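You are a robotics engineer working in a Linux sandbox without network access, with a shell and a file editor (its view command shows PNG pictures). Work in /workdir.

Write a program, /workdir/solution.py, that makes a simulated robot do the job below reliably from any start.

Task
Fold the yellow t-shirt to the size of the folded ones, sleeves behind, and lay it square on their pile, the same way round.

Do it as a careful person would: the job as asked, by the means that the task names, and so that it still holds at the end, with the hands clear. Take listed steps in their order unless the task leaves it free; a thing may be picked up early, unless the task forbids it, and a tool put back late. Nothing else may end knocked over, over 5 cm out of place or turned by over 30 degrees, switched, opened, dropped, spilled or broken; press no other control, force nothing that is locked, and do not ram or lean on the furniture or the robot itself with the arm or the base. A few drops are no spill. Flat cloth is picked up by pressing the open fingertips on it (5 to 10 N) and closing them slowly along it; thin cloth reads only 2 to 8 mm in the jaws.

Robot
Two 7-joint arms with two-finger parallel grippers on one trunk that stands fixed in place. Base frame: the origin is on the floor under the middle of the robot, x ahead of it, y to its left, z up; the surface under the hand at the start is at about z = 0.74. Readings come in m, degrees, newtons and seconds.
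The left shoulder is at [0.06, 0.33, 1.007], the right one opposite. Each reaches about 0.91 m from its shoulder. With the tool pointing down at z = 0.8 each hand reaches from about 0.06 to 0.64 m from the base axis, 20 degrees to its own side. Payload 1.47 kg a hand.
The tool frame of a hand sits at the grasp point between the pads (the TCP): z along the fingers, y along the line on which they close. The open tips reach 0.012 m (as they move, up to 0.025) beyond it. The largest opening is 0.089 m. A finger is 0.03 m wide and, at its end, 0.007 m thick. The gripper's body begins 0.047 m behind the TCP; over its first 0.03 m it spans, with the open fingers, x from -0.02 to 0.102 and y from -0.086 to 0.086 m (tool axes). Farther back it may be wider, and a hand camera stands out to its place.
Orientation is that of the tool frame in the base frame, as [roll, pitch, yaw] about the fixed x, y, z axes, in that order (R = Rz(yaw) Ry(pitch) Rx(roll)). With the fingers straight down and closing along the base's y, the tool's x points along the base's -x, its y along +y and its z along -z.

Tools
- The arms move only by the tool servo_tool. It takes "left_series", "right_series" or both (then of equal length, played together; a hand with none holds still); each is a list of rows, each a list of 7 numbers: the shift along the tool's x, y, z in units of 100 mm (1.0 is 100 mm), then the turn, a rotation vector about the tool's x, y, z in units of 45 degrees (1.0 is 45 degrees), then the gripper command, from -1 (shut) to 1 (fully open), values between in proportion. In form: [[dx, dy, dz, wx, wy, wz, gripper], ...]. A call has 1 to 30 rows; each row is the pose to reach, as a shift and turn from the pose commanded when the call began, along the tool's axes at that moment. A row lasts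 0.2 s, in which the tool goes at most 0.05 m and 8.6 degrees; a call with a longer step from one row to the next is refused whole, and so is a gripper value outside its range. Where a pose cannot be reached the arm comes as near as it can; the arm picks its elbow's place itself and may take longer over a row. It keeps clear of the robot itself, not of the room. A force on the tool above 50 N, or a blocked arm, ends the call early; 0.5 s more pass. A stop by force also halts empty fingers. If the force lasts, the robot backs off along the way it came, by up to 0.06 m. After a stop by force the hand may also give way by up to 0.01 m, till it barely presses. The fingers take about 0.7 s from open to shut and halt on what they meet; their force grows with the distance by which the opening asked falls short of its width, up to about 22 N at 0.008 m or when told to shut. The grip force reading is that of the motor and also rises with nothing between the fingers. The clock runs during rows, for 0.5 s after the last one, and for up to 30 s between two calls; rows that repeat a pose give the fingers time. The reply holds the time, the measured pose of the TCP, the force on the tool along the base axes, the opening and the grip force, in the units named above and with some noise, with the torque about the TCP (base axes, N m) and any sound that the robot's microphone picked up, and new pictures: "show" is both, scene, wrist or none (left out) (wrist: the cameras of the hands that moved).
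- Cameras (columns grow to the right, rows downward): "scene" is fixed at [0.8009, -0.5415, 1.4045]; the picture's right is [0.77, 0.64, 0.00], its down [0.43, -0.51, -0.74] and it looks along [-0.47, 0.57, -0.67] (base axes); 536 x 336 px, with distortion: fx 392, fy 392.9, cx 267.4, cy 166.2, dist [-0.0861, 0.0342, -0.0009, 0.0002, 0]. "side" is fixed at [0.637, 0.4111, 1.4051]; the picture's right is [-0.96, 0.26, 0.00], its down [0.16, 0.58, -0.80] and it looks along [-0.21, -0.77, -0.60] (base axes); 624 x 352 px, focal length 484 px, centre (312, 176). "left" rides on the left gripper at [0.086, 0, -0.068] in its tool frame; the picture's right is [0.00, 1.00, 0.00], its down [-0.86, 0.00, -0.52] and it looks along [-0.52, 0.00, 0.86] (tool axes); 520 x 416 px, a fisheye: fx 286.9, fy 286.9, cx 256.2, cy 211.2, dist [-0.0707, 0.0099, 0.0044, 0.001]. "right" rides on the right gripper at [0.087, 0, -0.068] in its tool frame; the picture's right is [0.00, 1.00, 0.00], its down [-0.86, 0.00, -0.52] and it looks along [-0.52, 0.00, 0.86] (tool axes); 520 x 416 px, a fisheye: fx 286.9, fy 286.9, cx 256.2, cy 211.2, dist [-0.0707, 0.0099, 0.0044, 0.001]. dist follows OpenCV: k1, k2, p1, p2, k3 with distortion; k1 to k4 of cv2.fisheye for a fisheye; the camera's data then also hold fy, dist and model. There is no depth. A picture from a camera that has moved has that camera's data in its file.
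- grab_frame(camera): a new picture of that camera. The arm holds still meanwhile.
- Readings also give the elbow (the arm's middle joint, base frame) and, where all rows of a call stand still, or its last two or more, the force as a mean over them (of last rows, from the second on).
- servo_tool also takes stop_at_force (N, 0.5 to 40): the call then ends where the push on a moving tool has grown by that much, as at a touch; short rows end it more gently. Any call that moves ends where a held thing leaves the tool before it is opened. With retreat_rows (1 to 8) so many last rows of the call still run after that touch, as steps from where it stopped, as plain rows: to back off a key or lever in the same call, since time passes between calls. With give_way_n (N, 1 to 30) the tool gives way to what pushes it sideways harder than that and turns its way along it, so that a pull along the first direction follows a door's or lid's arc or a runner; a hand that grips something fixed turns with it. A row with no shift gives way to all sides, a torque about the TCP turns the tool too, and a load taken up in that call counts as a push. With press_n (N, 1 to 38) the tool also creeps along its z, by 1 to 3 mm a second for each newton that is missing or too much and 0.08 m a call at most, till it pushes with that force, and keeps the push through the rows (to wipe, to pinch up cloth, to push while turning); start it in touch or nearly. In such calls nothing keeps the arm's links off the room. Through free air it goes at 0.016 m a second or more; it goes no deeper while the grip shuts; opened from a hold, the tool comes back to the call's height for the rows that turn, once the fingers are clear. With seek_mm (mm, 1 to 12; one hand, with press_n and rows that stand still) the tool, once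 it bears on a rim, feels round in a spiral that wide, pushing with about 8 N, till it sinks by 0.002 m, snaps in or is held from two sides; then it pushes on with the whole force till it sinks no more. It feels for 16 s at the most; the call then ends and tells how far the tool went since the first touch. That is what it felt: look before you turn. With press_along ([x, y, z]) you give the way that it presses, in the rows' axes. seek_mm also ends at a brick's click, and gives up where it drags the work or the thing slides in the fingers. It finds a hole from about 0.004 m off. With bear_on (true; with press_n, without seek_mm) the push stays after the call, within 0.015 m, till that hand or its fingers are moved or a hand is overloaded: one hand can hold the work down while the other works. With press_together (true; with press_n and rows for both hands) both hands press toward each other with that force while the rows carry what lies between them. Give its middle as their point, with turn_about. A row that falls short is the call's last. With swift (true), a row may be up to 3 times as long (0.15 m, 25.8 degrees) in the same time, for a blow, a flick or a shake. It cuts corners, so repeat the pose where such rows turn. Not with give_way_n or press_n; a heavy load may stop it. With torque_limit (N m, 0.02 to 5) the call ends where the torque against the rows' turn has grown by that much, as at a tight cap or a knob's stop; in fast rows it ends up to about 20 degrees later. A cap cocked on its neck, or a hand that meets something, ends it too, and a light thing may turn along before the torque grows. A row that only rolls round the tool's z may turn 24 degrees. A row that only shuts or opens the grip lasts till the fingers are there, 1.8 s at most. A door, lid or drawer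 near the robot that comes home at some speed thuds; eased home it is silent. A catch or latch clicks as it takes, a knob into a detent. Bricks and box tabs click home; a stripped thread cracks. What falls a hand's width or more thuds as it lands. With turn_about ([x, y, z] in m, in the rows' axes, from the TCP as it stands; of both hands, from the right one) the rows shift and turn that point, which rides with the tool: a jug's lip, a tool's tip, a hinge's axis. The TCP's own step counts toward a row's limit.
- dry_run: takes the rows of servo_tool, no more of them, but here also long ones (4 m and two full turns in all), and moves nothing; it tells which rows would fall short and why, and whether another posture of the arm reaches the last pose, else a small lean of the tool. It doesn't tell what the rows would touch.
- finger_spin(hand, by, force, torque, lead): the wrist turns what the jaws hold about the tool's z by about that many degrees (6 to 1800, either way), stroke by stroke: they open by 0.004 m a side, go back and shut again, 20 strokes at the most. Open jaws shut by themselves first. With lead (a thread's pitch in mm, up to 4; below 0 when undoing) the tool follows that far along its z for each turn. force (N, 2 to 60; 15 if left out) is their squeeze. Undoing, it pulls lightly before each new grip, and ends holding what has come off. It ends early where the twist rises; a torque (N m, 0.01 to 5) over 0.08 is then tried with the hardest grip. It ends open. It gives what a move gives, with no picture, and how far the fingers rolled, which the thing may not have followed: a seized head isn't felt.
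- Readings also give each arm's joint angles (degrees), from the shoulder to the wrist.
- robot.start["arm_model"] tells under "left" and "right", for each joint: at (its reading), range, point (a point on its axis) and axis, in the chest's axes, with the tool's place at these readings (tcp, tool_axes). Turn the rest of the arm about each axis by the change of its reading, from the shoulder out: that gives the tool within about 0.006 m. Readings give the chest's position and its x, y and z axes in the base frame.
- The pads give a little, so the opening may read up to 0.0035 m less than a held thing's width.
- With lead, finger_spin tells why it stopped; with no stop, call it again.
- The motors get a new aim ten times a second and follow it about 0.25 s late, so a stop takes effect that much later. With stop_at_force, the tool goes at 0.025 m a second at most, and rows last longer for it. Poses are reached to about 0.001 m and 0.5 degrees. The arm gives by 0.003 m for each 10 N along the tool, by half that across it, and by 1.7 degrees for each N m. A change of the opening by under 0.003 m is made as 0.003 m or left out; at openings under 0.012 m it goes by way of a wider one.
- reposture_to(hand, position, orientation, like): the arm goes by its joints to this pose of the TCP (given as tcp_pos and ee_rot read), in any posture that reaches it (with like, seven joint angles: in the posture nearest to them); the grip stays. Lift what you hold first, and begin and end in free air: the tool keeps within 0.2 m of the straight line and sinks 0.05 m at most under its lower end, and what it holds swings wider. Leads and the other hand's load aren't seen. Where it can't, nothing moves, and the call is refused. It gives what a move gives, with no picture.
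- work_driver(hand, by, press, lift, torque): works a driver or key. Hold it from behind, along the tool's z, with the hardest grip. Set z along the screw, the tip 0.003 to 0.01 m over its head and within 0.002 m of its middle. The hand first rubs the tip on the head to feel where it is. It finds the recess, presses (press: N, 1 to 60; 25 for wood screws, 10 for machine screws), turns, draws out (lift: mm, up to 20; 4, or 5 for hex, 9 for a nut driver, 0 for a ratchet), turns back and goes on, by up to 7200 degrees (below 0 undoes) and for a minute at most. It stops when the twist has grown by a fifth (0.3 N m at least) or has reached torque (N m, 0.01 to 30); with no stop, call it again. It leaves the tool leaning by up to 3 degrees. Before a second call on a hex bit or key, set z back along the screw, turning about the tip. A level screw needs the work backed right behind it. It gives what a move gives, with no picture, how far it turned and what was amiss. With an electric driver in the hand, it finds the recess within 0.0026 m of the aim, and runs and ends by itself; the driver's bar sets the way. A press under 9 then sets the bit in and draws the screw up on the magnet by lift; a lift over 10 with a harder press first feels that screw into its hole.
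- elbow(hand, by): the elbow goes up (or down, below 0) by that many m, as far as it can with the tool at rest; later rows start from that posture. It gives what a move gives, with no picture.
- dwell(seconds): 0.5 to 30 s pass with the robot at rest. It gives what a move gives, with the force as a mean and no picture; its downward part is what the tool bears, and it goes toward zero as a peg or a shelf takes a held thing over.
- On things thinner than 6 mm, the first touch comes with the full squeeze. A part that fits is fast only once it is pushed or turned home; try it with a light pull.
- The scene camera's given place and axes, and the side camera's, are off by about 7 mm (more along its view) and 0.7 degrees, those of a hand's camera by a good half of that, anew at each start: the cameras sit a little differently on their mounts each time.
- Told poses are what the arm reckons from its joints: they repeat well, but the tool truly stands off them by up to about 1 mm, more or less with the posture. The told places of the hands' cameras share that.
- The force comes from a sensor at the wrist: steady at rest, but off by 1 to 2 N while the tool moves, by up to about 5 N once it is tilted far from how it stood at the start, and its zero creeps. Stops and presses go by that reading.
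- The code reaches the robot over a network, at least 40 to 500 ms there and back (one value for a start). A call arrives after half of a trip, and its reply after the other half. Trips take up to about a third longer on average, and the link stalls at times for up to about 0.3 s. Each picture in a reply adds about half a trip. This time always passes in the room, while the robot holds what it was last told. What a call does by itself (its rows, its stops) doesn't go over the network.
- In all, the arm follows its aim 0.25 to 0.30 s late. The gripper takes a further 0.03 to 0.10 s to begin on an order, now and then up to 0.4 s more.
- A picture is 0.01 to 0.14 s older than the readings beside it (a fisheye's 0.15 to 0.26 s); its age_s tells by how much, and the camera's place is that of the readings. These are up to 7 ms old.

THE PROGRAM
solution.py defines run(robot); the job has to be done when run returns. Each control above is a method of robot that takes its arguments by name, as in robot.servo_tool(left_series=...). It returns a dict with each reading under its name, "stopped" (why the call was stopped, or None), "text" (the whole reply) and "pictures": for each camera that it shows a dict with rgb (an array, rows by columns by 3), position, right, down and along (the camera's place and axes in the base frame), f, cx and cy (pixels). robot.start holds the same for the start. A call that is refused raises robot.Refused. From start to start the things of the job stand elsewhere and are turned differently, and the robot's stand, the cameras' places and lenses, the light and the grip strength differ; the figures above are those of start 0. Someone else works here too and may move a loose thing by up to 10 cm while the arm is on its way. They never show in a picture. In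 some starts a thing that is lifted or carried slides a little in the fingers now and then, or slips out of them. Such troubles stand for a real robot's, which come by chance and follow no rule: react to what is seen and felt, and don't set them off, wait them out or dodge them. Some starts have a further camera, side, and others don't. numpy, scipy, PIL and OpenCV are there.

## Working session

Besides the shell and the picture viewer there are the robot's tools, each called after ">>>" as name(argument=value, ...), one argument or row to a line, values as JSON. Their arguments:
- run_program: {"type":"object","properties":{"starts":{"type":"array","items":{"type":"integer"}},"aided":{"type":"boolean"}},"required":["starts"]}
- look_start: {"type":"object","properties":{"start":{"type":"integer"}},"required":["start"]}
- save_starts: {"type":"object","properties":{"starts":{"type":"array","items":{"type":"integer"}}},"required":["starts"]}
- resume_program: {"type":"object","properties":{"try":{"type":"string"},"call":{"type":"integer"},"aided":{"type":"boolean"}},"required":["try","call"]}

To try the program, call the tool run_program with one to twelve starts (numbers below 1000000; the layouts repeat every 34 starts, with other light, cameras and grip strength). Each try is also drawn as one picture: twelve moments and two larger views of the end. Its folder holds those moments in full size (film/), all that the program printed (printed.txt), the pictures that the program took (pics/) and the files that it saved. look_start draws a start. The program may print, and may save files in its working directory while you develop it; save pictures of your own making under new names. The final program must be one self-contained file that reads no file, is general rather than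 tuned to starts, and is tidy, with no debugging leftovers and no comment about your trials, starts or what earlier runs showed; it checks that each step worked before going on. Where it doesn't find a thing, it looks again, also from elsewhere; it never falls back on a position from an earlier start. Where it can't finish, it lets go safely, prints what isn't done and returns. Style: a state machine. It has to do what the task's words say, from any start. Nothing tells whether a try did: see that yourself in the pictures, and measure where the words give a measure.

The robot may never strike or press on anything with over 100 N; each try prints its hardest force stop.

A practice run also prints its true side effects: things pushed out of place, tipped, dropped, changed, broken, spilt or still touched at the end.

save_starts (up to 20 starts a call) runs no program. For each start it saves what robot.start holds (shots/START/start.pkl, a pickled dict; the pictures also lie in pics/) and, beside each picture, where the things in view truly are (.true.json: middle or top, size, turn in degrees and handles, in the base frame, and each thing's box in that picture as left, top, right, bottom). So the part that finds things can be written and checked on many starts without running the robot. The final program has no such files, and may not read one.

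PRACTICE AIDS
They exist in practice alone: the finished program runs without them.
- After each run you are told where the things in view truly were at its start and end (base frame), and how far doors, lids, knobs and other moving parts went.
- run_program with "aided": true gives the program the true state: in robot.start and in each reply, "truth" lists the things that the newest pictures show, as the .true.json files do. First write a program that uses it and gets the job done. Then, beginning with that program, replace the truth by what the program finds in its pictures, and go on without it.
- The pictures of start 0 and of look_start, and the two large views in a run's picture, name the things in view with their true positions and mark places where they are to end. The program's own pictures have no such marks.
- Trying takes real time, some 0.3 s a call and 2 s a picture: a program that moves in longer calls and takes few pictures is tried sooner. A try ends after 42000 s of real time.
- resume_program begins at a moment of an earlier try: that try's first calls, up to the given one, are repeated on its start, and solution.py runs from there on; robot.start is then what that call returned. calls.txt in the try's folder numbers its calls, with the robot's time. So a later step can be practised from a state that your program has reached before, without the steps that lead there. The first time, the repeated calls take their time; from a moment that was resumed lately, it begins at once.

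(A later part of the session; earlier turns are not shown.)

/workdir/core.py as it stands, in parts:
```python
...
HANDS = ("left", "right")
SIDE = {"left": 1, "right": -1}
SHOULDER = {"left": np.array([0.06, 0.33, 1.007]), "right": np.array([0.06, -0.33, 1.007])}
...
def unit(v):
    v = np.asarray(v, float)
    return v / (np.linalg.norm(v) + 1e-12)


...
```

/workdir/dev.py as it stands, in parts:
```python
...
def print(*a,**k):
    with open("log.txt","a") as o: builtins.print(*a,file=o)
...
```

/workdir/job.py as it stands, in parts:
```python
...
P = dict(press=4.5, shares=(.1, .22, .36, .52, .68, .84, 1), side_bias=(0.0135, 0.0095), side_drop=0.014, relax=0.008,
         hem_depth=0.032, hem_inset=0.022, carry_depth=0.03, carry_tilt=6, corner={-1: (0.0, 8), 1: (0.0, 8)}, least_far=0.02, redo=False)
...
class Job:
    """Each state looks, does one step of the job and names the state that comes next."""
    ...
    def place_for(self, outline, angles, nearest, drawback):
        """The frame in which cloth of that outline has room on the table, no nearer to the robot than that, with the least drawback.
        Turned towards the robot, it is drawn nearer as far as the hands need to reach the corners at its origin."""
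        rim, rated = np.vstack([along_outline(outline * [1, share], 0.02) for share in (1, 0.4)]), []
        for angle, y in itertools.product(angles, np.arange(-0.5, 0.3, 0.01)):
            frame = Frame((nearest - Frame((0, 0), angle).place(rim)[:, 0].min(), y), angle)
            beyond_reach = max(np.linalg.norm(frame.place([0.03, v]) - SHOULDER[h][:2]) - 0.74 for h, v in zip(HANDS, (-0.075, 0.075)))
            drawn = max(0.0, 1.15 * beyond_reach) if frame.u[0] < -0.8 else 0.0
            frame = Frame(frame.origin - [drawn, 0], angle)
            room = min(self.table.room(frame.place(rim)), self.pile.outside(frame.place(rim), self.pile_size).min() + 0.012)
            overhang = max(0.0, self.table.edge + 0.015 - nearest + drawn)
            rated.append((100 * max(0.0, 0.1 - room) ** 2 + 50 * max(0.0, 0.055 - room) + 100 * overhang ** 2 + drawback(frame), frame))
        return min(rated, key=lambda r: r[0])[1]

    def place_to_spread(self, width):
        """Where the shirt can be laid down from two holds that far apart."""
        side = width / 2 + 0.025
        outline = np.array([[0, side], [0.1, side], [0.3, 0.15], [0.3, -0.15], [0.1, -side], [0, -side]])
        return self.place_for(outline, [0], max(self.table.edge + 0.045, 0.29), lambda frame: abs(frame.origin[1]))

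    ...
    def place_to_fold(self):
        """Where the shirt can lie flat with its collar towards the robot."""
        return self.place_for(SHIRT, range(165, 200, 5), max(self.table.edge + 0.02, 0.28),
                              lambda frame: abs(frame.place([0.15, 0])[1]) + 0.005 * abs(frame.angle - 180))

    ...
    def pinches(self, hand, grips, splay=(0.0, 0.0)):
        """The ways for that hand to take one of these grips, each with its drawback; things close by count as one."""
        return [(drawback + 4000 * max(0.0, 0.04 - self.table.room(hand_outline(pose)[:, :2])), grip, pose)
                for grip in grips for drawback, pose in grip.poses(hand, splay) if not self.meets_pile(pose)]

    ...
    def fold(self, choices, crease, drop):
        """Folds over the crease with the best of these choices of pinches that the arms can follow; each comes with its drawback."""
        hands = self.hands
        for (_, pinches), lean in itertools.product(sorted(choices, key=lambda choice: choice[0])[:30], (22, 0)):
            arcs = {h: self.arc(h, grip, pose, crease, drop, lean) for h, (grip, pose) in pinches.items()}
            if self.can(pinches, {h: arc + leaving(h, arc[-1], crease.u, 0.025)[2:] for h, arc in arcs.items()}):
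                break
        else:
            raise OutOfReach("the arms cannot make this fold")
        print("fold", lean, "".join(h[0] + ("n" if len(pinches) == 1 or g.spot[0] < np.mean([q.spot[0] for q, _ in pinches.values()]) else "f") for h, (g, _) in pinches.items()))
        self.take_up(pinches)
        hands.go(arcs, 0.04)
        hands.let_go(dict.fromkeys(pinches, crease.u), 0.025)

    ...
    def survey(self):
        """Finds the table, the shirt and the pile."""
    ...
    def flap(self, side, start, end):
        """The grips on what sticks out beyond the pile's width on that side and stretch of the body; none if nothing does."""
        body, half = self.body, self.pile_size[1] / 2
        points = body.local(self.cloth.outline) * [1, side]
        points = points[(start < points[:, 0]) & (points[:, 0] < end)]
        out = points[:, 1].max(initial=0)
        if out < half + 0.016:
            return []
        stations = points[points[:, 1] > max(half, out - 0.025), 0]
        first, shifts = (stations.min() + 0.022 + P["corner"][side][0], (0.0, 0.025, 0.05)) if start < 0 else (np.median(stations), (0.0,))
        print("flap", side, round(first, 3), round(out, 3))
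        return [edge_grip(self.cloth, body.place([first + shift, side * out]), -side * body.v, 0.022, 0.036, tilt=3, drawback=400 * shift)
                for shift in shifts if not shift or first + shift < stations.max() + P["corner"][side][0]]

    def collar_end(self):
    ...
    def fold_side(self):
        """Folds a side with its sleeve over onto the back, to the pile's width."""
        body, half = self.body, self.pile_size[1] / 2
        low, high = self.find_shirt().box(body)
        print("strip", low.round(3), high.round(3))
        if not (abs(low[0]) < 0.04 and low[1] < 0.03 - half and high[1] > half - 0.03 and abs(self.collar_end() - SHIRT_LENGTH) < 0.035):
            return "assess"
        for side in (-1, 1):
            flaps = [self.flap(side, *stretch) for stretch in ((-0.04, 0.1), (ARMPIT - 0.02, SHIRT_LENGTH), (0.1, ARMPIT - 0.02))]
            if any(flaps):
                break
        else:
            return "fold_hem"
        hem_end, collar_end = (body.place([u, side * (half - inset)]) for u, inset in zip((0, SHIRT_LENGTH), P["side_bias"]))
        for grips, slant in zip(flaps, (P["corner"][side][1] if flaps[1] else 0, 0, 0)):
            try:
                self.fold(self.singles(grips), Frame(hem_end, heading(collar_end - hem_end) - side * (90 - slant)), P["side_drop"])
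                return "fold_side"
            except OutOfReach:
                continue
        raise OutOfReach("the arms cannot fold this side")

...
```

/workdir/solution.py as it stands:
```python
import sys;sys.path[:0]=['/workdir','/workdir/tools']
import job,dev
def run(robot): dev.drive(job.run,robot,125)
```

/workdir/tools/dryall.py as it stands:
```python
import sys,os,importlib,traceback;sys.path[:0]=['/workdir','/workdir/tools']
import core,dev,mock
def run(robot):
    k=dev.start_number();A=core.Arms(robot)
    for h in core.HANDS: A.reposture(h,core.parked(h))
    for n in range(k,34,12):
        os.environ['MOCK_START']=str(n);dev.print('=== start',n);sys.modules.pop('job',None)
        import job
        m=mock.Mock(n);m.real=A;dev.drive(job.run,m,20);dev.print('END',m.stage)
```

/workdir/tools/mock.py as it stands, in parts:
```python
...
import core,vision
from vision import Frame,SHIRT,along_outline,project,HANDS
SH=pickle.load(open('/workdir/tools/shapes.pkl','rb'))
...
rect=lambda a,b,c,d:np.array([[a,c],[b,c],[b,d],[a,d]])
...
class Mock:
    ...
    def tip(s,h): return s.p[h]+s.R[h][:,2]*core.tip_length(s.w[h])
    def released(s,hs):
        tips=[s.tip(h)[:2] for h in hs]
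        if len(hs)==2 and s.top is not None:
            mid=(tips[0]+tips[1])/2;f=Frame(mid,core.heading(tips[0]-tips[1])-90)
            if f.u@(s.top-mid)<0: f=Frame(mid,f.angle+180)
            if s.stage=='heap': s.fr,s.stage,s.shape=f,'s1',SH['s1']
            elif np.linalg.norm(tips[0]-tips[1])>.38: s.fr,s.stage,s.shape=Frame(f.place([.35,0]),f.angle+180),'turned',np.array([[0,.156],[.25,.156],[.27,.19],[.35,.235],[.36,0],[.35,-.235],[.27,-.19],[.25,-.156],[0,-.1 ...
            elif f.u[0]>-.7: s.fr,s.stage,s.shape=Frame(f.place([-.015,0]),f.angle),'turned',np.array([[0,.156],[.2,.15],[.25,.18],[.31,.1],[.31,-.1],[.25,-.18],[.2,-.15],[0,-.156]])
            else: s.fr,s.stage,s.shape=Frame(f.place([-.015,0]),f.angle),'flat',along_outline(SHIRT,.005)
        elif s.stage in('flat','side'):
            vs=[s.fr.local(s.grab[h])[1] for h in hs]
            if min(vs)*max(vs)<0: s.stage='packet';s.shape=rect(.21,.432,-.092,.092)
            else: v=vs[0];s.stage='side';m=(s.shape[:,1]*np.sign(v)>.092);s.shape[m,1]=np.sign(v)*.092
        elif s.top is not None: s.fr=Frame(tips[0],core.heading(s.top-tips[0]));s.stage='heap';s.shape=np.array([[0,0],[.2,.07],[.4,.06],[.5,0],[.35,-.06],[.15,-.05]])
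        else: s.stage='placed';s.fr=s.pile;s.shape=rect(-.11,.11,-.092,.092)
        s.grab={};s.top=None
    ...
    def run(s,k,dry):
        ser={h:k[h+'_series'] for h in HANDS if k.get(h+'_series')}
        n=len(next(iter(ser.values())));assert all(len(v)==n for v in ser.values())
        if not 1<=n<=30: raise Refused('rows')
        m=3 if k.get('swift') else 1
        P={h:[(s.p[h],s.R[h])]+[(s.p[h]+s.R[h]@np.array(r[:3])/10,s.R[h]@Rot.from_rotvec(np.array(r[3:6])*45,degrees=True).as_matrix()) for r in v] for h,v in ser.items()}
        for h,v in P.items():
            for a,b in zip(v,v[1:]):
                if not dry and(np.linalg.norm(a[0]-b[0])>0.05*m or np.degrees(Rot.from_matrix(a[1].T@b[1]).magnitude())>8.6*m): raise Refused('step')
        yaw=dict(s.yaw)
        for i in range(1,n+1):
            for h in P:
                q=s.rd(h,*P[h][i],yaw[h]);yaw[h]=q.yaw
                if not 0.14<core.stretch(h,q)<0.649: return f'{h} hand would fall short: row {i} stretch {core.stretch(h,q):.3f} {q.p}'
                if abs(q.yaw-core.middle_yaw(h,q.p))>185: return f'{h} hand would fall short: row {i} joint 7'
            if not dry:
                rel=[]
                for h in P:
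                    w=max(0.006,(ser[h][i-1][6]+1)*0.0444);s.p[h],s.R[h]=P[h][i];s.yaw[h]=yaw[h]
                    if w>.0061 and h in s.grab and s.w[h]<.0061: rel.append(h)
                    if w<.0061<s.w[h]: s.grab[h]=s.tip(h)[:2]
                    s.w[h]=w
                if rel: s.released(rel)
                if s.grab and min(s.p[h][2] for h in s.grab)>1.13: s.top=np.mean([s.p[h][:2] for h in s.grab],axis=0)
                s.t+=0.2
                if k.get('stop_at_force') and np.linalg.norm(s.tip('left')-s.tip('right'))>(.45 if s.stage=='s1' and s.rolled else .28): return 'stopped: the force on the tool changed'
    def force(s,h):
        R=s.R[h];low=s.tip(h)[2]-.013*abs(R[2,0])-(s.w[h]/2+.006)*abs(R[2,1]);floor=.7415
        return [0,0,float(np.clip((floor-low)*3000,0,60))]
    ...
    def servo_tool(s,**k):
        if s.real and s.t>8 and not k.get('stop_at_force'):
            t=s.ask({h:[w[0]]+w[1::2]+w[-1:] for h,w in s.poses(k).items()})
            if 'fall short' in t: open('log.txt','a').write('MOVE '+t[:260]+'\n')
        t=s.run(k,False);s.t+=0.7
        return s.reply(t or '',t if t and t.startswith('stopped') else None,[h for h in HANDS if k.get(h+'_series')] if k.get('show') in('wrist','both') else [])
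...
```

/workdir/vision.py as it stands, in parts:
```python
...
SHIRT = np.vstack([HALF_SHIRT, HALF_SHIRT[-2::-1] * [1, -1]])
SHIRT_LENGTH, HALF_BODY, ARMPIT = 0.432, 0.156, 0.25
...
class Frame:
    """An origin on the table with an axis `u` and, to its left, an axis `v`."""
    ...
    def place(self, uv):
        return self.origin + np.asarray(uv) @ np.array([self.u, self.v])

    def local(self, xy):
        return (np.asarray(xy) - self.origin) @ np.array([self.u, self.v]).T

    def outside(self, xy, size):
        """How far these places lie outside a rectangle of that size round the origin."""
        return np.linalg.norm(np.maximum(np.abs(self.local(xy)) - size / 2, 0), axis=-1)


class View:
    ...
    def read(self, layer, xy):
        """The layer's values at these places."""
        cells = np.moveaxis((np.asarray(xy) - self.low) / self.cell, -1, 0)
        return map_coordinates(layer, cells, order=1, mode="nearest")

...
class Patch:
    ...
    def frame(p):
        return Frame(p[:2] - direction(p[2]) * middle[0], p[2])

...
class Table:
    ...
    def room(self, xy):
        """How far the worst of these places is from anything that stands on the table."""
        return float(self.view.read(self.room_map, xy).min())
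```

```bash
cd /workdir && python3 - <<'E'
s=open('tools/mock.py').read()
s=s.replace("if k.get('stop_at_force') and np.linalg.norm","if 3<k.get('stop_at_force',0)<5 and s.stage=='placed' and min(s.tip(h)[2] for h in P)<.812: return 'stopped: touch'\n                if k.get('stop_at_force',9)<3 and np.linalg.norm")
s=s.replace("if s.real and s.t>8 and not k.get('stop_at_force'):","if s.real and s.t>8 and k.get('stop_at_force',9)>3:")
s=s.replace("m=(s.shape[:,1]*np.sign(v)>.092);s.shape[m,1]=np.sign(v)*.092","lim=.085+(.3*np.abs(s.shape[:,0])+(s.shape[:,0]>.25) if len(hs)==1 and s.fr.local(s.grab[hs[0]])[0]<.15 else 0);s.shape[:,1]=np.sign(v)*np.minimum(s.shape[:,1]*np.sign(v),lim)")
s=s.replace("s.stage='packet';s.shape=rect(.21,.432,-.092,.092)","s.stage='packet';s.shape=rect(.21,.432,-.085,.085)")
s=s.replace("        elif s.top is not None: s.fr=Frame(tips[0]","        elif s.top is not None and s.stage!='packet': s.fr=Frame(tips[0]")
s=s.replace("floor=.7415","floor=.812 if s.stage=='placed' and s.pile.outside(s.p[h][:2],np.array([.22,.18]))==0 else .7415")
s=s.replace("from vision import Frame","import vision\nfrom vision import Frame")
open('tools/mock.py','w').write(s)
s=open('job.py').read()
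s=s.replace("outline = np.array([[0, side], [0.1, side], [0.3, 0.15], [0.3, -0.15], [0.1, -side], [0, -side]])","outline = np.array([[0, side], [0.1, side], [0.3, 0.15], [0.45, 0.13], [0.45, -0.13], [0.3, -0.15], [0.1, -side], [0, -side]])")
open('job.py','w').write(s)
E
cat > tools/mockall.sh <<'E'
cd /workdir; python3 tools/mock.py ${@:-$(seq 0 33)} | tr '\n' ';'; echo; bash tools/digest.sh /tmp/mock/log.txt
E
cat > tools/digest.sh <<'E'
grep -hE "===|TROUBLE|^lay|^carry|not folded|^fold|Error|File|MOVE" $@ | sed -E "s/\{'left.*//;s/[][]//g;s/0\./\./g;s/  */ /g;s/\.0 / /g;s/^lay //;s/^fold //;s/^corners/C/;s/^sleeves/S/;s/^turn/T/;s/^hem/H/;s/ $//" | cut -c1-${W:-70} | tr '\n' '|' | sed 's/=== start /\n/g' | cut -c1-${L:-230}
E
time MOCK_ROLLED=0 bash tools/mockall.sh
```

```text
0 side 508;1 side 468;2 side 474;3 side 498;4 side 471;5 side 468;6 side 504;7 side 470;8 side 468;9 side 506;10 side 469;11 side 495;12 side 504;13 side 504;14 side 504;15 side 504;16 side 471;17 side 498;18 side 496;19 side 507;20 side 471;21 side 497;22 side 470;23 side 497;24 side 507;25 side 498;26 side 472;27 side 506;28 side 507;29 side 471;30 side 461;31 side 470;32 side 499;33 side 498;

0|C .409 -.09  .47|T .564 -.015 -9 .25|H .757 -.064 195 .435|22 ln|22 ln|22 ln|22 ln|22 ln|22 ln|22 ln|22 ln|22 ln|22 ln|22 ln|22 ln|22 ln|22 ln|22 ln|22 ln|22 ln|22 ln|22 ln|22 ln|22 ln|22 ln|22 ln|22 ln|22 ln|22 ln|22 ln|22 ln|2
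1|C .29 -.13  .47|S .29 -.16  .4|H .682 -.17 18 .435|22 rn|22 rn|22 rn|22 rn|22 rn|22 rn|22 rn|22 rn|22 rn|22 rn|22 rn|22 rn|22 rn|22 rn|22 rn|22 rn|22 rn|22 rn|22 rn|22 rn|22 rn|22 rn|22 rn|22 rn|22 rn|22 rn|22 rn|22 rn|22 rn|22 
2|C .357 -.22  .47|T .541 -.075 -95 .2|H .714 -.144 195 .435|22 ln|22 rn|22 rn|22 rn|22 rn|22 rn|22 rn|22 rn|22 rn|22 rn|22 rn|22 rn|22 rn|22 rn|22 rn|22 rn|22 rn|22 rn|22 rn|22 rn|22 rn|22 rn|22 rn|22 rn|22 rn|22 rn|22 rn|22 rn|2
3|C .29 -.02  .47|T .472 .065 -85 .3|H .697 -.03 18 .435|22 ln|22 ln|22 ln|22 ln|22 ln|22 ln|22 ln|22 ln|22 ln|22 ln|22 ln|22 ln|22 ln|22 ln|22 ln|22 ln|22 ln|22 ln|22 ln|22 ln|22 ln|22 ln|22 ln|22 ln|22 ln|22 ln|22 ln|22 ln|22 ln
4|C .357 -.14  .47|S .357 -.15  .4|H .732 -.114 195 .435|22 ln|22 rn|22 rn|22 rn|22 rn|22 rn|22 rn|22 rn|22 rn|22 rn|22 rn|22 rn|22 rn|22 rn|22 rn|22 rn|22 rn|22 rn|22 rn|22 rn|22 rn|22 rn|22 rn|22 rn|22 rn|22 rn|22 rn|22 rn|22 rn
5|C .309 -.08  .47|S .309 -.11  .4|H .701 -.14 18 .435|22 ln|22 rn|22 rn|22 rn|22 rn|22 rn|22 rn|22 rn|22 rn|22 rn|22 rn|22 rn|22 rn|22 rn|22 rn|22 rn|22 rn|22 rn|22 rn|22 rn|22 rn|22 rn|22 rn|22 rn|22 rn|22 rn|22 rn|22 rn|22 rn|2
6|C .409 -.01  .47|T .564 -.015 -9 .25|H .765 -.021 185 .435|22 ln|22 ln|22 ln|22 ln|22 ln|22 ln|22 ln|22 ln|22 ln|22 ln|22 ln|22 ln|22 ln|22 ln|22 ln|22 ln|22 ln|22 ln|22 ln|22 ln|22 ln|22 ln|22 ln|22 ln|22 ln|22 ln|22 ln|22 ln|2
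7|C .309 -.15  .47|T .48 -.025 -9 .3|H .682 -.17 18 .435|22 rn|22 rn|22 rn|22 rn|22 rn|22 rn|22 rn|22 rn|22 rn|22 rn|22 rn|22 rn|22 rn|22 rn|22 rn|22 rn|22 rn|22 rn|22 rn|22 rn|22 rn|22 rn|22 rn|22 rn|22 rn|22 rn|22 rn|22 rn|22 rn
8|C .29 -.18  .47|S .29 -.19  .4|H .662 -.2 18 .435|22 rn|22 rn|22 rn|22 rn|22 rn|22 rn|22 rn|22 rn|22 rn|22 rn|22 rn|22 rn|22 rn|22 rn|22 rn|22 rn|22 rn|22 rn|22 rn|22 rn|22 rn|22 rn|22 rn|22 rn|22 rn|22 rn|22 rn|22 rn|22 rn|22 r
9|C .409 -.03  .47|S .409 -.05  .4|H .765 -.033 19 .435|22 ln|22 ln|22 ln|22 ln|22 ln|22 ln|22 ln|22 ln|22 ln|22 ln|22 ln|22 ln|22 ln|22 ln|22 ln|22 ln|22 ln|22 ln|22 ln|22 ln|22 ln|22 ln|22 ln|22 ln|22 ln|22 ln|22 ln|22 ln|22 ln|
10|C .309 -.13  .47|S .309 -.16  .4|H .688 -.16 18 .435|22 ln|22 rn|22 rn|22 rn|22 rn|22 rn|22 rn|22 rn|22 rn|22 rn|22 rn|22 rn|22 rn|22 rn|22 rn|22 rn|22 rn|22 rn|22 rn|22 rn|22 rn|22 rn|22 rn|22 rn|22 rn|22 rn|22 rn|22 rn|22 rn|
11|C .29 .  .47|S .29 .  .4|H .697 . 18 .435|22 ln|22 ln|22 ln|22 ln|22 ln|22 ln|22 ln|22 ln|22 ln|22 ln|22 ln|22 ln|22 ln|22 ln|22 ln|22 ln|22 ln|22 ln|22 ln|22 ln|22 ln|22 ln|22 ln|22 ln|22 ln|22 ln|22 ln|22 ln|22 ln|22 ln|The s
12|C .357 -.04  .47|T .512 .005 -9 .3|H .75 -.061 185 .435|22 ln|22 ln|22 ln|22 ln|22 ln|22 ln|22 ln|22 ln|22 ln|22 ln|22 ln|22 ln|22 ln|22 ln|22 ln|22 ln|22 ln|22 ln|22 ln|22 ln|22 ln|22 ln|22 ln|22 ln|22 ln|22 ln|22 ln|22 ln|22 
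13|C .357 -.01  .47|T .504 .055 -85 .3|H .749 -.03 18 .435|22 ln|22 ln|22 ln|22 ln|22 ln|22 ln|22 ln|22 ln|22 ln|22 ln|22 ln|22 ln|22 ln|22 ln|22 ln|22 ln|22 ln|22 ln|22 ln|22 ln|22 ln|22 ln|22 ln|22 ln|22 ln|22 ln|22 ln|22 ln|22 
14|C .29 -.03  .47|TROUBLE lay_by_sleeves: the arms cannot take the shirt up by these cor|T .472 .065 -85 .3|H .697 -.09 18 .435|22 ln|22 ln|22 ln|22 ln|22 ln|22 ln|22 ln|22 ln|22 ln|22 ln|22 ln|22 ln|22 ln|22 ln|22 ln|22 ln|22 ln
15|C .29 -.06  .47|T .48 -.015 -9 .3|H .697 -.09 18 .435|22 ln|22 ln|22 ln|22 ln|22 ln|22 ln|22 ln|22 ln|22 ln|22 ln|22 ln|22 ln|22 ln|22 ln|22 ln|22 ln|22 ln|22 ln|22 ln|22 ln|22 ln|22 ln|22 ln|22 ln|22 ln|22 ln|22 ln|22 ln|22 ln
16|C .309 -.19  .47|S .309 -.23  .4|H .696 -.163 19 .435|22 rn|22 rn|22 rn|22 rn|22 rn|22 rn|22 rn|22 rn|22 rn|22 rn|22 rn|22 rn|22 rn|22 rn|22 rn|22 rn|22 rn|22 rn|22 rn|22 rn|22 rn|22 rn|22 rn|22 rn|22 rn|22 rn|22 rn|22 rn|22 rn
17|C .29 .  .47|T .472 .155 -85 .3|H .698 -.001 185 .435|22 ln|22 ln|22 ln|22 ln|22 ln|22 ln|22 ln|22 ln|22 ln|22 ln|22 ln|22 ln|22 ln|22 ln|22 ln|22 ln|22 ln|22 ln|22 ln|22 ln|22 ln|22 ln|22 ln|22 ln|22 ln|22 ln|22 ln|22 ln|22 ln
18|C .29 .  .47|S .29 .  .4|H .697 -.01 18 .435|22 ln|22 ln|22 ln|22 ln|22 ln|22 ln|22 ln|22 ln|22 ln|22 ln|22 ln|22 ln|22 ln|22 ln|22 ln|22 ln|22 ln|22 ln|22 ln|22 ln|22 ln|22 ln|22 ln|22 ln|22 ln|22 ln|22 ln|22 ln|22 ln|22 ln|Th
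19|C .409 .  .47|T .564 -.015 -9 .25|H .765 -.033 19 .435|22 ln|22 ln|22 ln|22 ln|22 ln|22 ln|22 ln|22 ln|22 ln|22 ln|22 ln|22 ln|22 ln|22 ln|22 ln|22 ln|22 ln|22 ln|22 ln|22 ln|22 ln|22 ln|22 ln|22 ln|22 ln|22 ln|22 ln|22 ln|22 l
20|C .29 -.09  .47|T .48 -.015 -9 .3|H .697 -.14 18 .435|22 ln|22 rn|22 rn|22 rn|22 rn|22 rn|22 rn|22 rn|22 rn|22 rn|22 rn|22 rn|22 rn|22 rn|22 rn|22 rn|22 rn|22 rn|22 rn|22 rn|22 rn|22 rn|22 rn|22 rn|22 rn|22 rn|22 rn|22 rn|22 rn
21|C .29 .  .47|T .48 -.015 -9 .3|H .697 . 18 .435|22 ln|22 ln|22 ln|22 ln|22 ln|22 ln|22 ln|22 ln|22 ln|22 ln|22 ln|22 ln|22 ln|22 ln|22 ln|22 ln|22 ln|22 ln|22 ln|22 ln|22 ln|22 ln|22 ln|22 ln|22 ln|22 ln|22 ln|22 ln|22 ln|22 ln
22|C .29 -.08  .47|T .472 .025 -85 .3|H .697 -.14 18 .435|22 ln|22 rn|22 rn|22 rn|22 rn|22 rn|22 rn|22 rn|22 rn|22 rn|22 rn|22 rn|22 rn|22 rn|22 rn|22 rn|22 rn|22 rn|22 rn|22 rn|22 rn|22 rn|22 rn|22 rn|22 rn|22 rn|22 rn|22 rn|22 r
23|C .309 -.06  .47|T .472 .095 -85 .3|H .702 -.041 185 .435|22 ln|22 ln|22 ln|22 ln|22 ln|22 ln|22 ln|22 ln|22 ln|22 ln|22 ln|22 ln|22 ln|22 ln|22 ln|22 ln|22 ln|22 ln|22 ln|22 ln|22 ln|22 ln|22 ln|22 ln|22 ln|22 ln|22 ln|22 ln|2
24|C .409 -.09  .47|T .564 -.015 -9 .25|H .762 -.054 195 .435|22 ln|22 ln|22 ln|22 ln|22 ln|22 ln|22 ln|22 ln|22 ln|22 ln|22 ln|22 ln|22 ln|22 ln|22 ln|22 ln|22 ln|22 ln|22 ln|22 ln|22 ln|22 ln|22 ln|22 ln|22 ln|22 ln|22 ln|22 ln|
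25|C .309 .  .47|S .309 .  .4|H .701 . 18 .435|22 ln|22 ln|22 ln|22 ln|22 ln|22 ln|22 ln|22 ln|22 ln|22 ln|22 ln|22 ln|22 ln|22 ln|22 ln|22 ln|22 ln|22 ln|22 ln|22 ln|22 ln|22 ln|22 ln|22 ln|22 ln|22 ln|22 ln|22 ln|22 ln|22 ln|The
26|C .357 -.2  .47|S .357 -.23  .4|H .695 -.174 195 .435|22 rn|22 rn|22 rn|22 rn|22 rn|22 rn|22 rn|22 rn|22 rn|22 rn|22 rn|22 rn|22 rn|22 rn|22 rn|22 rn|22 rn|22 rn|22 rn|22 rn|22 rn|22 rn|22 rn|22 rn|22 rn|22 rn|22 rn|22 rn|22 rn
27|C .409 -.16  .42|TROUBLE lay_by_sleeves: the arms cannot take the shirt up by these cor|T .564 -.025 -9 .25|H .742 -.094 195 .435|22 ln|22 ln|22 ln|22 ln|22 ln|22 ln|22 ln|22 ln|22 ln|22 ln|22 ln|22 ln|22 ln|22 ln|22 ln|22 ln|2
28|C .357 -.11  .47|T .512 -.015 -9 .3|H .733 -.103 19 .435|22 ln|22 ln|22 ln|22 ln|22 ln|22 ln|22 ln|22 ln|22 ln|22 ln|22 ln|22 ln|22 ln|22 ln|22 ln|22 ln|22 ln|22 ln|22 ln|22 ln|22 ln|22 ln|22 ln|22 ln|22 ln|22 ln|22 ln|22 ln|22
29|C .309 -.23  .47|S .309 -.25  .4|H .686 -.184 195 .435|22 rn|22 rn|22 rn|22 rn|22 rn|22 rn|22 rn|22 rn|22 rn|22 rn|22 rn|22 rn|22 rn|22 rn|22 rn|22 rn|22 rn|22 rn|22 rn|22 rn|22 rn|22 rn|22 rn|22 rn|22 rn|22 rn|22 rn|22 rn|22 r
30|C .309 -.26  .47|S .309 -.27  .4|H .658 -.224 195 .435|22 rn|22 rn|22 rn|22 rn|22 rn|22 rn|22 rn|22 rn|22 rn|22 rn|22 rn|22 rn|22 rn|22 rn|22 rn|22 rn|22 rn|22 rn|22 rn|22 rn|22 rn|22 rn|22 rn|22 rn|22 rn|22 rn|22 rn|22 rn|22 r
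31|C .29 -.16  .47|T .509 -.035 -95 .3|H .655 -.21 18 .435|22 rn|22 rn|22 rn|22 rn|22 rn|22 rn|22 rn|22 rn|22 rn|22 rn|22 rn|22 rn|22 rn|22 rn|22 rn|22 rn|22 rn|22 rn|22 rn|22 rn|22 rn|22 rn|22 rn|22 rn|22 rn|22 rn|22 rn|22 rn|22 
32|C .357 .  .47|T .512 -.015 -9 .3|H .749 . 18 .435|22 ln|22 ln|22 ln|22 ln|22 ln|22 ln|22 ln|22 ln|22 ln|22 ln|22 ln|22 ln|22 ln|22 ln|22 ln|22 ln|22 ln|22 ln|22 ln|22 ln|22 ln|22 ln|22 ln|22 ln|22 ln|22 ln|22 ln|22 ln|22 ln|22 
33|C .357 .  .47|T .512 -.015 -9 .3|H .749 . 18 .435|22 ln|22 ln|22 ln|22 ln|22 ln|22 ln|22 ln|22 ln|22 ln|22 ln|22 ln|22 ln|22 ln|22 ln|22 ln|22 ln|22 ln|22 ln|22 ln|22 ln|22 ln|22 ln|22 ln|22 ln|22 ln|22 ln|22 ln|22 ln|22 ln|22 
real	4m28.417s
user	4m22.772s
sys	0m14.385s
```

```bash
cd /workdir && python3 - <<'E'
s=open('job.py').read()
s=s.replace("((-0.04, 0.1), (ARMPIT - 0.02, SHIRT_LENGTH), (0.1, ARMPIT - 0.02))","((-0.04, 0.025), (ARMPIT - 0.02, SHIRT_LENGTH), (0.025, ARMPIT - 0.02))")
s=s.replace('''
                for shift in shifts if not shift or first + shift < stations.max() + P["corner"][side][0]]''','''
                for shift in shifts]''')
s=s.replace('''print("fold", lean, "".join(h[0] + ("n" if len(pinches) == 1 or g.spot[0] < np.mean([q.spot[0] for q, _ in pinches.values()]) else "f") for h, (g, _) in pinches.items()))''','''print("fold", lean, "".join(h[0] for h in pinches), *(self.body.local(g.spot).round(2)[0] for g, _ in pinches.values()))''')
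open('job.py','w').write(s)
E
sed -i 's/s\/\\.0 \/ \/g;//; s/s\/0\\.\/\\.\/g;/s\/\\b0\\.\/.\/g;/' tools/digest.sh; cat tools/digest.sh; time MOCK_ROLLED=0 L=260 bash tools/mockall.sh 0 6 14 18 26 30 32 33
```

```text
grep -hE "===|TROUBLE|^lay|^carry|not folded|^fold|Error|File|MOVE" $@ | sed -E "s/\{'left.*//;s/[][]//g;s/\b0\././g;s/  */ /g;s/^lay //;s/^fold //;s/^corners/C/;s/^sleeves/S/;s/^turn/T/;s/^hem/H/;s/ $//" | cut -c1-${W:-70} | tr '\n' '|' | sed 's/=== start /\n/g' | cut -c1-${L:-230}
0 placed 171;6 placed 169;14 placed 168;18 placed 166;26 placed 169;30 placed 156;32 placed 171;33 placed 169;

0|C .409 -.09 .0 .47|T .564 -.015 -90.0 .25|H .757 -.064 195.0 .435|22 l .02|22 l .32|22 r .07|22 r .32|22 lr .03 .03|carry lr .07 True 25|
6|C .409 -.01 .0 .47|T .564 -.015 -90.0 .25|H .765 -.021 185.0 .435|22 l .02|22 l .32|22 r .04|22 r .32|22 lr .02 .03|carry lr .15 False 25|
14|C .29 -.03 .0 .47|TROUBLE lay_by_sleeves: the arms cannot take the shirt up by these cor|T .472 .065 -85.0 .3|H .697 -.09 180.0 .435|22 l .02|22 l .32|22 r .02|22 r .32|22 lr .03 .03|carry lr .151 False 25|
18|C .29 . .0 .47|S .29 . .0 .4|H .697 -.01 180.0 .435|22 l .02|22 l .32|22 r .02|22 r .32|22 lr .03 .03|carry lr .072 True 25|
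26|C .357 -.2 .0 .47|S .357 -.23 .0 .4|H .695 -.174 195.0 .435|22 r .07|22 r .32|22 r .02|22 r .32|22 lr .03 .03|carry lr .151 False 25|
30|C .309 -.26 .0 .47|S .309 -.27 .0 .4|H .658 -.224 195.0 .435|22 r .32|22 r .02|22 r .32|22 lr .03 .03|carry lr .151 False 25|
32|C .357 . .0 .47|T .512 -.015 -90.0 .3|H .749 . 180.0 .435|22 l .02|22 l .32|22 r .02|22 r .32|22 lr .03 .03|carry l .153 False 25|
33|C .357 . .0 .47|T .512 -.015 -90.0 .3|H .749 . 180.0 .435|22 l .02|22 l .32|22 r .02|22 r .32|22 lr .03 .03|carry lr .031 True 25|
real	0m32.550s
user	0m32.038s
sys	0m1.530s
```

```bash
cd /workdir && python3 - <<'E'
s=open('job.py').read()
a=s.index('            beyond_reach = max(');b=s.index('            frame = Frame(frame.origin - [drawn, 0], angle)')
s=s[:a]+'''            arms = [frame.place([0.03, -SIDE[h] * 0.075]) - SHOULDER[h][:2] for h in HANDS]
            beyond_reach = max(np.linalg.norm(arm) - 0.73 - 0.055 * (unit(arm) @ frame.v) ** 2 for arm in arms)
            drawn = max(0.0, 1.15 * beyond_reach) if frame.u[0] < -0.8 else 0.0
'''+s[b:]
s=s.replace('''        """Where the shirt can lie flat with its collar towards the robot."""
        return self.place_for(SHIRT, range(165, 200, 5),''','''        """Where the shirt can lie flat with its collar towards the robot, with room for a hand beside each corner of the hem."""
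        outline = np.vstack([[[0.0, 0.185], [0.05, 0.185], [0.1, HALF_BODY]], SHIRT[1:-1], [[0.1, -HALF_BODY], [0.05, -0.185], [0.0, -0.185]]])
        return self.place_for(outline, range(165, 210, 5),''')
open('job.py','w').write(s)
E
cat > /tmp/pl.py <<'E'
import sys,os;sys.path[:0]=['/workdir/tools','/workdir'];os.chdir('/tmp/mock')
import mock,job
from vision import *
for n in map(int,sys.argv[1:]):
    m=mock.Mock(n);J=job.Job(m);J.survey();f=J.place_to_fold()
    d=lambda uv:round(float(J.pile.outside(f.place(uv),J.pile_size)),3);r=lambda uv:round(J.table.room(f.place([uv])),3)
    print(n,f.origin.round(3),f.angle,'over',round(J.table.edge-f.place(SHIRT)[:,0].min(),3),'pile',d([0,-.156]),d([.16,-.156]),d([.32,-.22]),'room',r([0,.156]),r([.32,.22]))
E
python3 /tmp/pl.py 0 2 4 6 7 8 9 13 16 17 19 24 26 27 28 29 30 31 33
```

```text
0 [ 0.775 -0.1  ] 200.0 over 0.01 pile 0.111 0.141 0.261 room 0.109 0.259
2 [ 0.74 -0.16] 195.0 over 0.001 pile 0.122 0.102 0.127 room 0.126 0.225
4 [ 0.751 -0.14 ] 195.0 over -0.01 pile 0.112 0.147 0.189 room 0.128 0.245
6 [ 0.777 -0.03 ] 185.0 over 0.021 pile 0.121 0.101 0.095 room 0.131 0.385
7 [ 0.699 -0.18 ] 180.0 over -0.003 pile 0.108 0.116 0.11 room 0.16 0.28
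8 [ 0.687 -0.2  ] 180.0 over -0.043 pile 0.155 0.108 0.091 room 0.148 0.268
9 [ 0.776 -0.06 ] 190.0 over 0.022 pile 0.131 0.129 0.139 room 0.124 0.335
13 [ 0.763 -0.05 ] 180.0 over -0.019 pile 0.115 0.126 0.12 room 0.15 0.27
16 [ 0.703 -0.19 ] 185.0 over -0.005 pile 0.137 0.13 0.089 room 0.151 0.243
17 [0.71 0.03] 190.0 over -0.065 pile 0.108 0.121 0.095 room 0.132 0.198
19 [ 0.777 -0.03 ] 185.0 over 0.021 pile 0.185 0.158 0.079 room 0.131 0.385
24 [ 0.776 -0.08 ] 195.0 over 0.017 pile 0.119 0.106 0.171 room 0.116 0.265
26 [ 0.73 -0.2 ] 205.0 over -0.007 pile 0.098 0.176 0.231 room 0.102 0.145
27 [ 0.775 -0.1  ] 200.0 over 0.01 pile 0.119 0.088 0.138 room 0.109 0.172
28 [ 0.752 -0.12 ] 190.0 over -0.006 pile 0.113 0.13 0.116 room 0.148 0.286
29 [ 0.703 -0.16 ] 200.0 over -0.018 pile 0.12 0.095 0.133 room 0.148 0.164
30 [ 0.695 -0.24 ] 200.0 over -0.009 pile 0.087 0.149 0.214 room 0.109 0.124
31 [ 0.687 -0.2  ] 180.0 over -0.043 pile 0.162 0.128 0.087 room 0.2 0.302
33 [0.763 0.02 ] 180.0 over -0.019 pile 0.117 0.12 0.122 room 0.12 0.24
```

```bash
cd /workdir && cp tools/dryall.py solution.py
```

```text
(no output)
```

>>> run_program(
  starts=[0,1,2,3,4,5,6,7,8,9,10,11],
)

```text
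start 0: the program ran to its end; ended at 64 s after 266 calls; force stops 0; side effects: none; picture: runs/014_start0/film.png
truly, at the start (base frame, m): yellow t-shirt middle [0.635, -0.174, 0.766], its own corners (two of the hem, then the upper outer ends) [[0.653, -0.18, 0.741], [0.618, -0.123, 0.741], [0.596, -0.088, 0.745], [0.703, -0.246, 0.741]], the middle of its top edge [0.633, -0.059, 0.741], 24% lying open; folded teal t-shirt middle [0.679, 0.262, 0.792], turned -59.0 degrees
truly, at the end (base frame, m): yellow t-shirt middle [0.635, -0.174, 0.766], its own corners (two of the hem, then the upper outer ends) [[0.653, -0.18, 0.741], [0.618, -0.123, 0.741], [0.596, -0.088, 0.745], [0.703, -0.246, 0.741]], the middle of its top edge [0.633, -0.059, 0.741], 24% lying open

start 1: the program ran to its end; ended at 75 s after 290 calls; force stops 0; side effects: none; picture: runs/014_start1/film.png
truly, at the start (base frame, m): yellow t-shirt middle [0.471, -0.211, 0.766], its own corners (two of the hem, then the upper outer ends) [[0.488, -0.219, 0.741], [0.459, -0.159, 0.741], [0.441, -0.121, 0.745], [0.53, -0.29, 0.741]], the middle of its top edge [0.481, -0.096, 0.741], 24% lying open; folded teal t-shirt middle [0.505, 0.253, 0.792], turned -72.0 degrees; folded cream t-shirt middle [0.504, 0.252, 0.771], turned -71.0 degrees; folded blue t-shirt middle [0.512, 0.251, 0.75], turned -73.0 degrees; caddy stopper middle [0.43, -0.66, 0.75], turned -90.0 degrees
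truly, at the end (base frame, m): yellow t-shirt middle [0.471, -0.211, 0.766], its own corners (two of the hem, then the upper outer ends) [[0.488, -0.219, 0.741], [0.459, -0.159, 0.741], [0.441, -0.121, 0.745], [0.53, -0.29, 0.741]], the middle of its top edge [0.481, -0.096, 0.741], 24% lying open; porcelain jug middle [0.326, -0.737, 0.774], turned -130.0 degrees; caddy stopper middle [0.43, -0.66, 0.75], turned -90.0 degrees

start 2: the program ran to its end; ended at 101 s after 265 calls; force stops 0; side effects: none; picture: runs/014_start2/film.png
truly, at the start (base frame, m): yellow t-shirt middle [0.647, -0.276, 0.766], its own corners (two of the hem, then the upper outer ends) [[0.665, -0.282, 0.741], [0.628, -0.226, 0.741], [0.605, -0.191, 0.745], [0.716, -0.346, 0.741]], the middle of its top edge [0.641, -0.161, 0.741], 24% lying open; folded teal t-shirt middle [0.554, 0.166, 0.792], turned -68.0 degrees; folded cream t-shirt middle [0.553, 0.161, 0.771], turned -67.0 degrees; folded blue t-shirt middle [0.561, 0.161, 0.75], turned -69.0 degrees
truly, at the end (base frame, m): yellow t-shirt middle [0.647, -0.276, 0.766], its own corners (two of the hem, then the upper outer ends) [[0.665, -0.282, 0.741], [0.628, -0.226, 0.741], [0.605, -0.191, 0.745], [0.716, -0.346, 0.741]], the middle of its top edge [0.641, -0.161, 0.741], 24% lying open

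start 3: the program ran to its end; ended at 144 s after 294 calls; force stops 0; side effects: none; picture: runs/014_start3/film.png
truly, at the start (base frame, m): yellow t-shirt middle [0.558, -0.082, 0.766], its own corners (two of the hem, then the upper outer ends) [[0.577, -0.086, 0.741], [0.536, -0.034, 0.741], [0.509, -0.001, 0.745], [0.633, -0.146, 0.741]], the middle of its top edge [0.543, 0.032, 0.741], 24% lying open; folded teal t-shirt middle [0.565, 0.345, 0.792], turned -113.0 degrees; folded cream t-shirt middle [0.562, 0.347, 0.771], turned -112.0 degrees; caddy stopper middle [0.43, -0.56, 0.75], turned -90.0 degrees; folded blue t-shirt middle [0.565, 0.341, 0.75], turned -114.0 degrees
truly, at the end (base frame, m): yellow t-shirt middle [0.558, -0.082, 0.766], its own corners (two of the hem, then the upper outer ends) [[0.577, -0.086, 0.741], [0.536, -0.034, 0.741], [0.509, -0.001, 0.745], [0.633, -0.146, 0.741]], the middle of its top edge [0.543, 0.032, 0.741], 24% lying open; porcelain jug middle [0.326, -0.637, 0.774], turned -130.0 degrees; caddy stopper middle [0.43, -0.56, 0.75], turned -90.0 degrees; small tea caddy middle [0.32, -0.725, 0.77], turned -90.0 degrees; small tea cup middle [0.435, -0.64, 0.758], turned -90.0 degrees

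start 4: the program ran to its end; ended at 97 s after 264 calls; force stops 0; side effects: none; picture: runs/014_start4/film.png
truly, at the start (base frame, m): yellow t-shirt middle [0.656, -0.154, 0.766], its own corners (two of the hem, then the upper outer ends) [[0.673, -0.162, 0.741], [0.641, -0.103, 0.741], [0.62, -0.066, 0.745], [0.72, -0.23, 0.741]], the middle of its top edge [0.659, -0.039, 0.741], 24% lying open; folded teal t-shirt middle [0.563, 0.226, 0.792], turned -111.0 degrees; folded cream t-shirt middle [0.56, 0.226, 0.771], turned -110.0 degrees; folded blue t-shirt middle [0.564, 0.22, 0.75], turned -112.0 degrees
truly, at the end (base frame, m): yellow t-shirt middle [0.656, -0.154, 0.766], its own corners (two of the hem, then the upper outer ends) [[0.673, -0.162, 0.741], [0.641, -0.103, 0.741], [0.62, -0.066, 0.745], [0.72, -0.23, 0.741]], the middle of its top edge [0.659, -0.039, 0.741], 24% lying open

start 5: the program ran to its end; ended at 42 s after 294 calls; force stops 0; side effects: none; picture: runs/014_start5/film.png
truly, at the start (base frame, m): yellow t-shirt middle [0.615, -0.118, 0.766], its own corners (two of the hem, then the upper outer ends) [[0.631, -0.128, 0.741], [0.608, -0.065, 0.741], [0.593, -0.026, 0.745], [0.667, -0.202, 0.741]], the middle of its top edge [0.635, -0.005, 0.741], 24% lying open; folded teal t-shirt middle [0.48, 0.294, 0.792], turned -81.0 degrees; folded cream t-shirt middle [0.48, 0.299, 0.771], turned -80.0 degrees; folded blue t-shirt middle [0.488, 0.294, 0.75], turned -83.0 degrees
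truly, at the end (base frame, m): yellow t-shirt middle [0.615, -0.118, 0.766], its own corners (two of the hem, then the upper outer ends) [[0.631, -0.128, 0.741], [0.608, -0.065, 0.741], [0.593, -0.026, 0.745], [0.667, -0.202, 0.741]], the middle of its top edge [0.635, -0.005, 0.741], 24% lying open; porcelain jug middle [0.376, -0.687, 0.774], turned -130.0 degrees; folded teal t-shirt middle [0.48, 0.294, 0.792], turned -81.0 degrees

start 6: the program ran to its end; ended at 87 s after 263 calls; force stops 0; side effects: none; picture: runs/014_start6/film.png
truly, at the start (base frame, m): yellow t-shirt middle [0.614, -0.045, 0.766], its own corners (two of the hem, then the upper outer ends) [[0.63, -0.056, 0.741], [0.611, 0.008, 0.741], [0.598, 0.048, 0.745], [0.66, -0.133, 0.741]], the middle of its top edge [0.642, 0.066, 0.741], 24% lying open; folded teal t-shirt middle [0.58, 0.321, 0.792], turned -105.0 degrees; folded cream t-shirt middle [0.577, 0.316, 0.771], turned -104.0 degrees; folded blue t-shirt middle [0.582, 0.311, 0.75], turned -107.0 degrees
truly, at the end (base frame, m): yellow t-shirt middle [0.614, -0.045, 0.766], its own corners (two of the hem, then the upper outer ends) [[0.63, -0.056, 0.741], [0.611, 0.008, 0.741], [0.598, 0.048, 0.745], [0.66, -0.133, 0.741]], the middle of its top edge [0.642, 0.066, 0.741], 24% lying open; porcelain jug middle [0.476, -0.587, 0.774], turned -130.0 degrees

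start 7: the program ran to its end; ended at 49 s after 280 calls; force stops 0; side effects: none; picture: runs/014_start7/film.png
truly, at the start (base frame, m): yellow t-shirt middle [0.615, -0.16, 0.766], its own corners (two of the hem, then the upper outer ends) [[0.634, -0.164, 0.741], [0.592, -0.112, 0.741], [0.566, -0.079, 0.745], [0.691, -0.224, 0.741]], the middle of its top edge [0.599, -0.046, 0.741], 24% lying open; folded teal t-shirt middle [0.595, 0.185, 0.792], turned -93.0 degrees; folded cream t-shirt middle [0.594, 0.183, 0.771], turned -92.0 degrees; folded blue t-shirt middle [0.599, 0.175, 0.75], turned -95.0 degrees
truly, at the end (base frame, m): yellow t-shirt middle [0.615, -0.16, 0.766], its own corners (two of the hem, then the upper outer ends) [[0.634, -0.164, 0.741], [0.592, -0.112, 0.741], [0.566, -0.079, 0.745], [0.691, -0.224, 0.741]], the middle of its top edge [0.599, -0.046, 0.741], 24% lying open; porcelain jug middle [0.376, -0.687, 0.774], turned -130.0 degrees

start 8: the program ran to its end; ended at 112 s after 261 calls; force stops 0; side effects: none; picture: runs/014_start8/film.png
truly, at the start (base frame, m): yellow t-shirt middle [0.475, -0.199, 0.766], its own corners (two of the hem, then the upper outer ends) [[0.494, -0.204, 0.741], [0.453, -0.151, 0.741], [0.427, -0.117, 0.745], [0.55, -0.264, 0.741]], the middle of its top edge [0.461, -0.085, 0.741], 24% lying open; folded teal t-shirt middle [0.485, 0.18, 0.792], turned -106.0 degrees; caddy stopper middle [0.43, -0.71, 0.75], turned -90.0 degrees; folded cream t-shirt middle [0.483, 0.176, 0.771], turned -105.0 degrees; folded blue t-shirt middle [0.487, 0.171, 0.75], turned -108.0 degrees; bamboo tongs middle [0.53, -0.76, 0.748],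 turned -102.0 degrees; small tea cup middle [0.435, -0.79, 0.758], turned -90.0 degrees; porcelain jug middle [0.326, -0.787, 0.774], turned -130.0 degrees; leaflet middle [0.739, -0.715, 0.873], turned -90.0 degrees
truly, at the end (base frame, m): yellow t-shirt middle [0.475, -0.199, 0.766], its own corners (two of the hem, then the upper outer ends) [[0.494, -0.204, 0.741], [0.453, -0.151, 0.741], [0.427, -0.117, 0.745], [0.55, -0.264, 0.741]], the middle of its top edge [0.461, -0.085, 0.741], 24% lying open

start 9: the program ran to its end; ended at 76 s after 293 calls; force stops 0; side effects: none; picture: runs/014_start9/film.png
truly, at the start (base frame, m): yellow t-shirt middle [0.611, -0.02, 0.766], its own corners (two of the hem, then the upper outer ends) [[0.63, -0.024, 0.741], [0.588, 0.028, 0.741], [0.562, 0.061, 0.745], [0.687, -0.084, 0.741]], the middle of its top edge [0.595, 0.094, 0.741], 24% lying open; folded teal t-shirt middle [0.566, 0.305, 0.792], turned -105.0 degrees; folded cream t-shirt middle [0.563, 0.3, 0.771], turned -104.0 degrees; folded blue t-shirt middle [0.568, 0.295, 0.75], turned -106.0 degrees
truly, at the end (base frame, m): yellow t-shirt middle [0.611, -0.02, 0.766], its own corners (two of the hem, then the upper outer ends) [[0.63, -0.024, 0.741], [0.588, 0.028, 0.741], [0.562, 0.061, 0.745], [0.687, -0.084, 0.741]], the middle of its top edge [0.595, 0.094, 0.741], 24% lying open; porcelain jug middle [0.476, -0.587, 0.774], turned -130.0 degrees

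start 10: the program ran to its end; ended at 78 s after 174 calls; force stops 0; side effects: none; picture: runs/014_start10/film.png
truly, at the start (base frame, m): yellow t-shirt middle [0.513, -0.234, 0.766], its own corners (two of the hem, then the upper outer ends) [[0.53, -0.242, 0.741], [0.498, -0.183, 0.741], [0.478, -0.146, 0.745], [0.576, -0.31, 0.741]], the middle of its top edge [0.517, -0.119, 0.741], 24% lying open; folded teal t-shirt middle [0.502, 0.267, 0.792], turned -59.0 degrees; folded cream t-shirt middle [0.5, 0.262, 0.771], turned -58.0 degrees; folded blue t-shirt middle [0.509, 0.26, 0.75], turned -61.0 degrees
truly, at the end (base frame, m): yellow t-shirt middle [0.513, -0.234, 0.766], its own corners (two of the hem, then the upper outer ends) [[0.53, -0.242, 0.741], [0.498, -0.183, 0.741], [0.478, -0.146, 0.745], [0.576, -0.31, 0.741]], the middle of its top edge [0.517, -0.119, 0.741], 24% lying open

start 11: the program ran to its end; ended at 48 s after 199 calls; force stops 0; side effects: none; picture: runs/014_start11/film.png
truly, at the start (base frame, m): yellow t-shirt middle [0.549, -0.008, 0.766], its own corners (two of the hem, then the upper outer ends) [[0.563, -0.021, 0.741], [0.555, 0.046, 0.741], [0.549, 0.087, 0.745], [0.581, -0.101, 0.741]], the middle of its top edge [0.594, 0.098, 0.741], 24% lying open; caddy stopper middle [0.43, -0.56, 0.75], turned -90.0 degrees; folded teal t-shirt middle [0.52, 0.418, 0.792], turned -117.0 degrees; folded cream t-shirt middle [0.517, 0.423, 0.771], turned -115.0 degrees; bamboo tongs middle [0.53, -0.61, 0.748], turned -102.0 degrees; folded blue t-shirt middle [0.52, 0.415, 0.75], turned -118.0 degrees; leaflet middle [0.739, -0.565, 0.873], turned -90.0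 degrees; small tea cup middle [0.435, -0.64, 0.758], turned -90.0 degrees; porcelain jug middle [0.326, -0.637, 0.774], turned -130.0 degrees
truly, at the end (base frame, m): yellow t-shirt middle [0.549, -0.008, 0.766], its own corners (two of the hem, then the upper outer ends) [[0.563, -0.021, 0.741], [0.555, 0.046, 0.741], [0.549, 0.087, 0.745], [0.581, -0.101, 0.741]], the middle of its top edge [0.594, 0.098, 0.741], 24% lying open; porcelain jug middle [0.326, -0.637, 0.774], turned -130.0 degrees; caddy stopper middle [0.43, -0.56, 0.75], turned -90.0 degrees; folded teal t-shirt middle [0.52, 0.418, 0.792], turned -117.0 degrees; small tea caddy middle [0.32, -0.725, 0.77], turned -90.0 degrees; small tea cup middle [0.435, -0.64, 0.758], turned -90.0 degrees; folded cream t-shirt middle [0.517, 0.423, 0.771], turned -115.0 degrees
```

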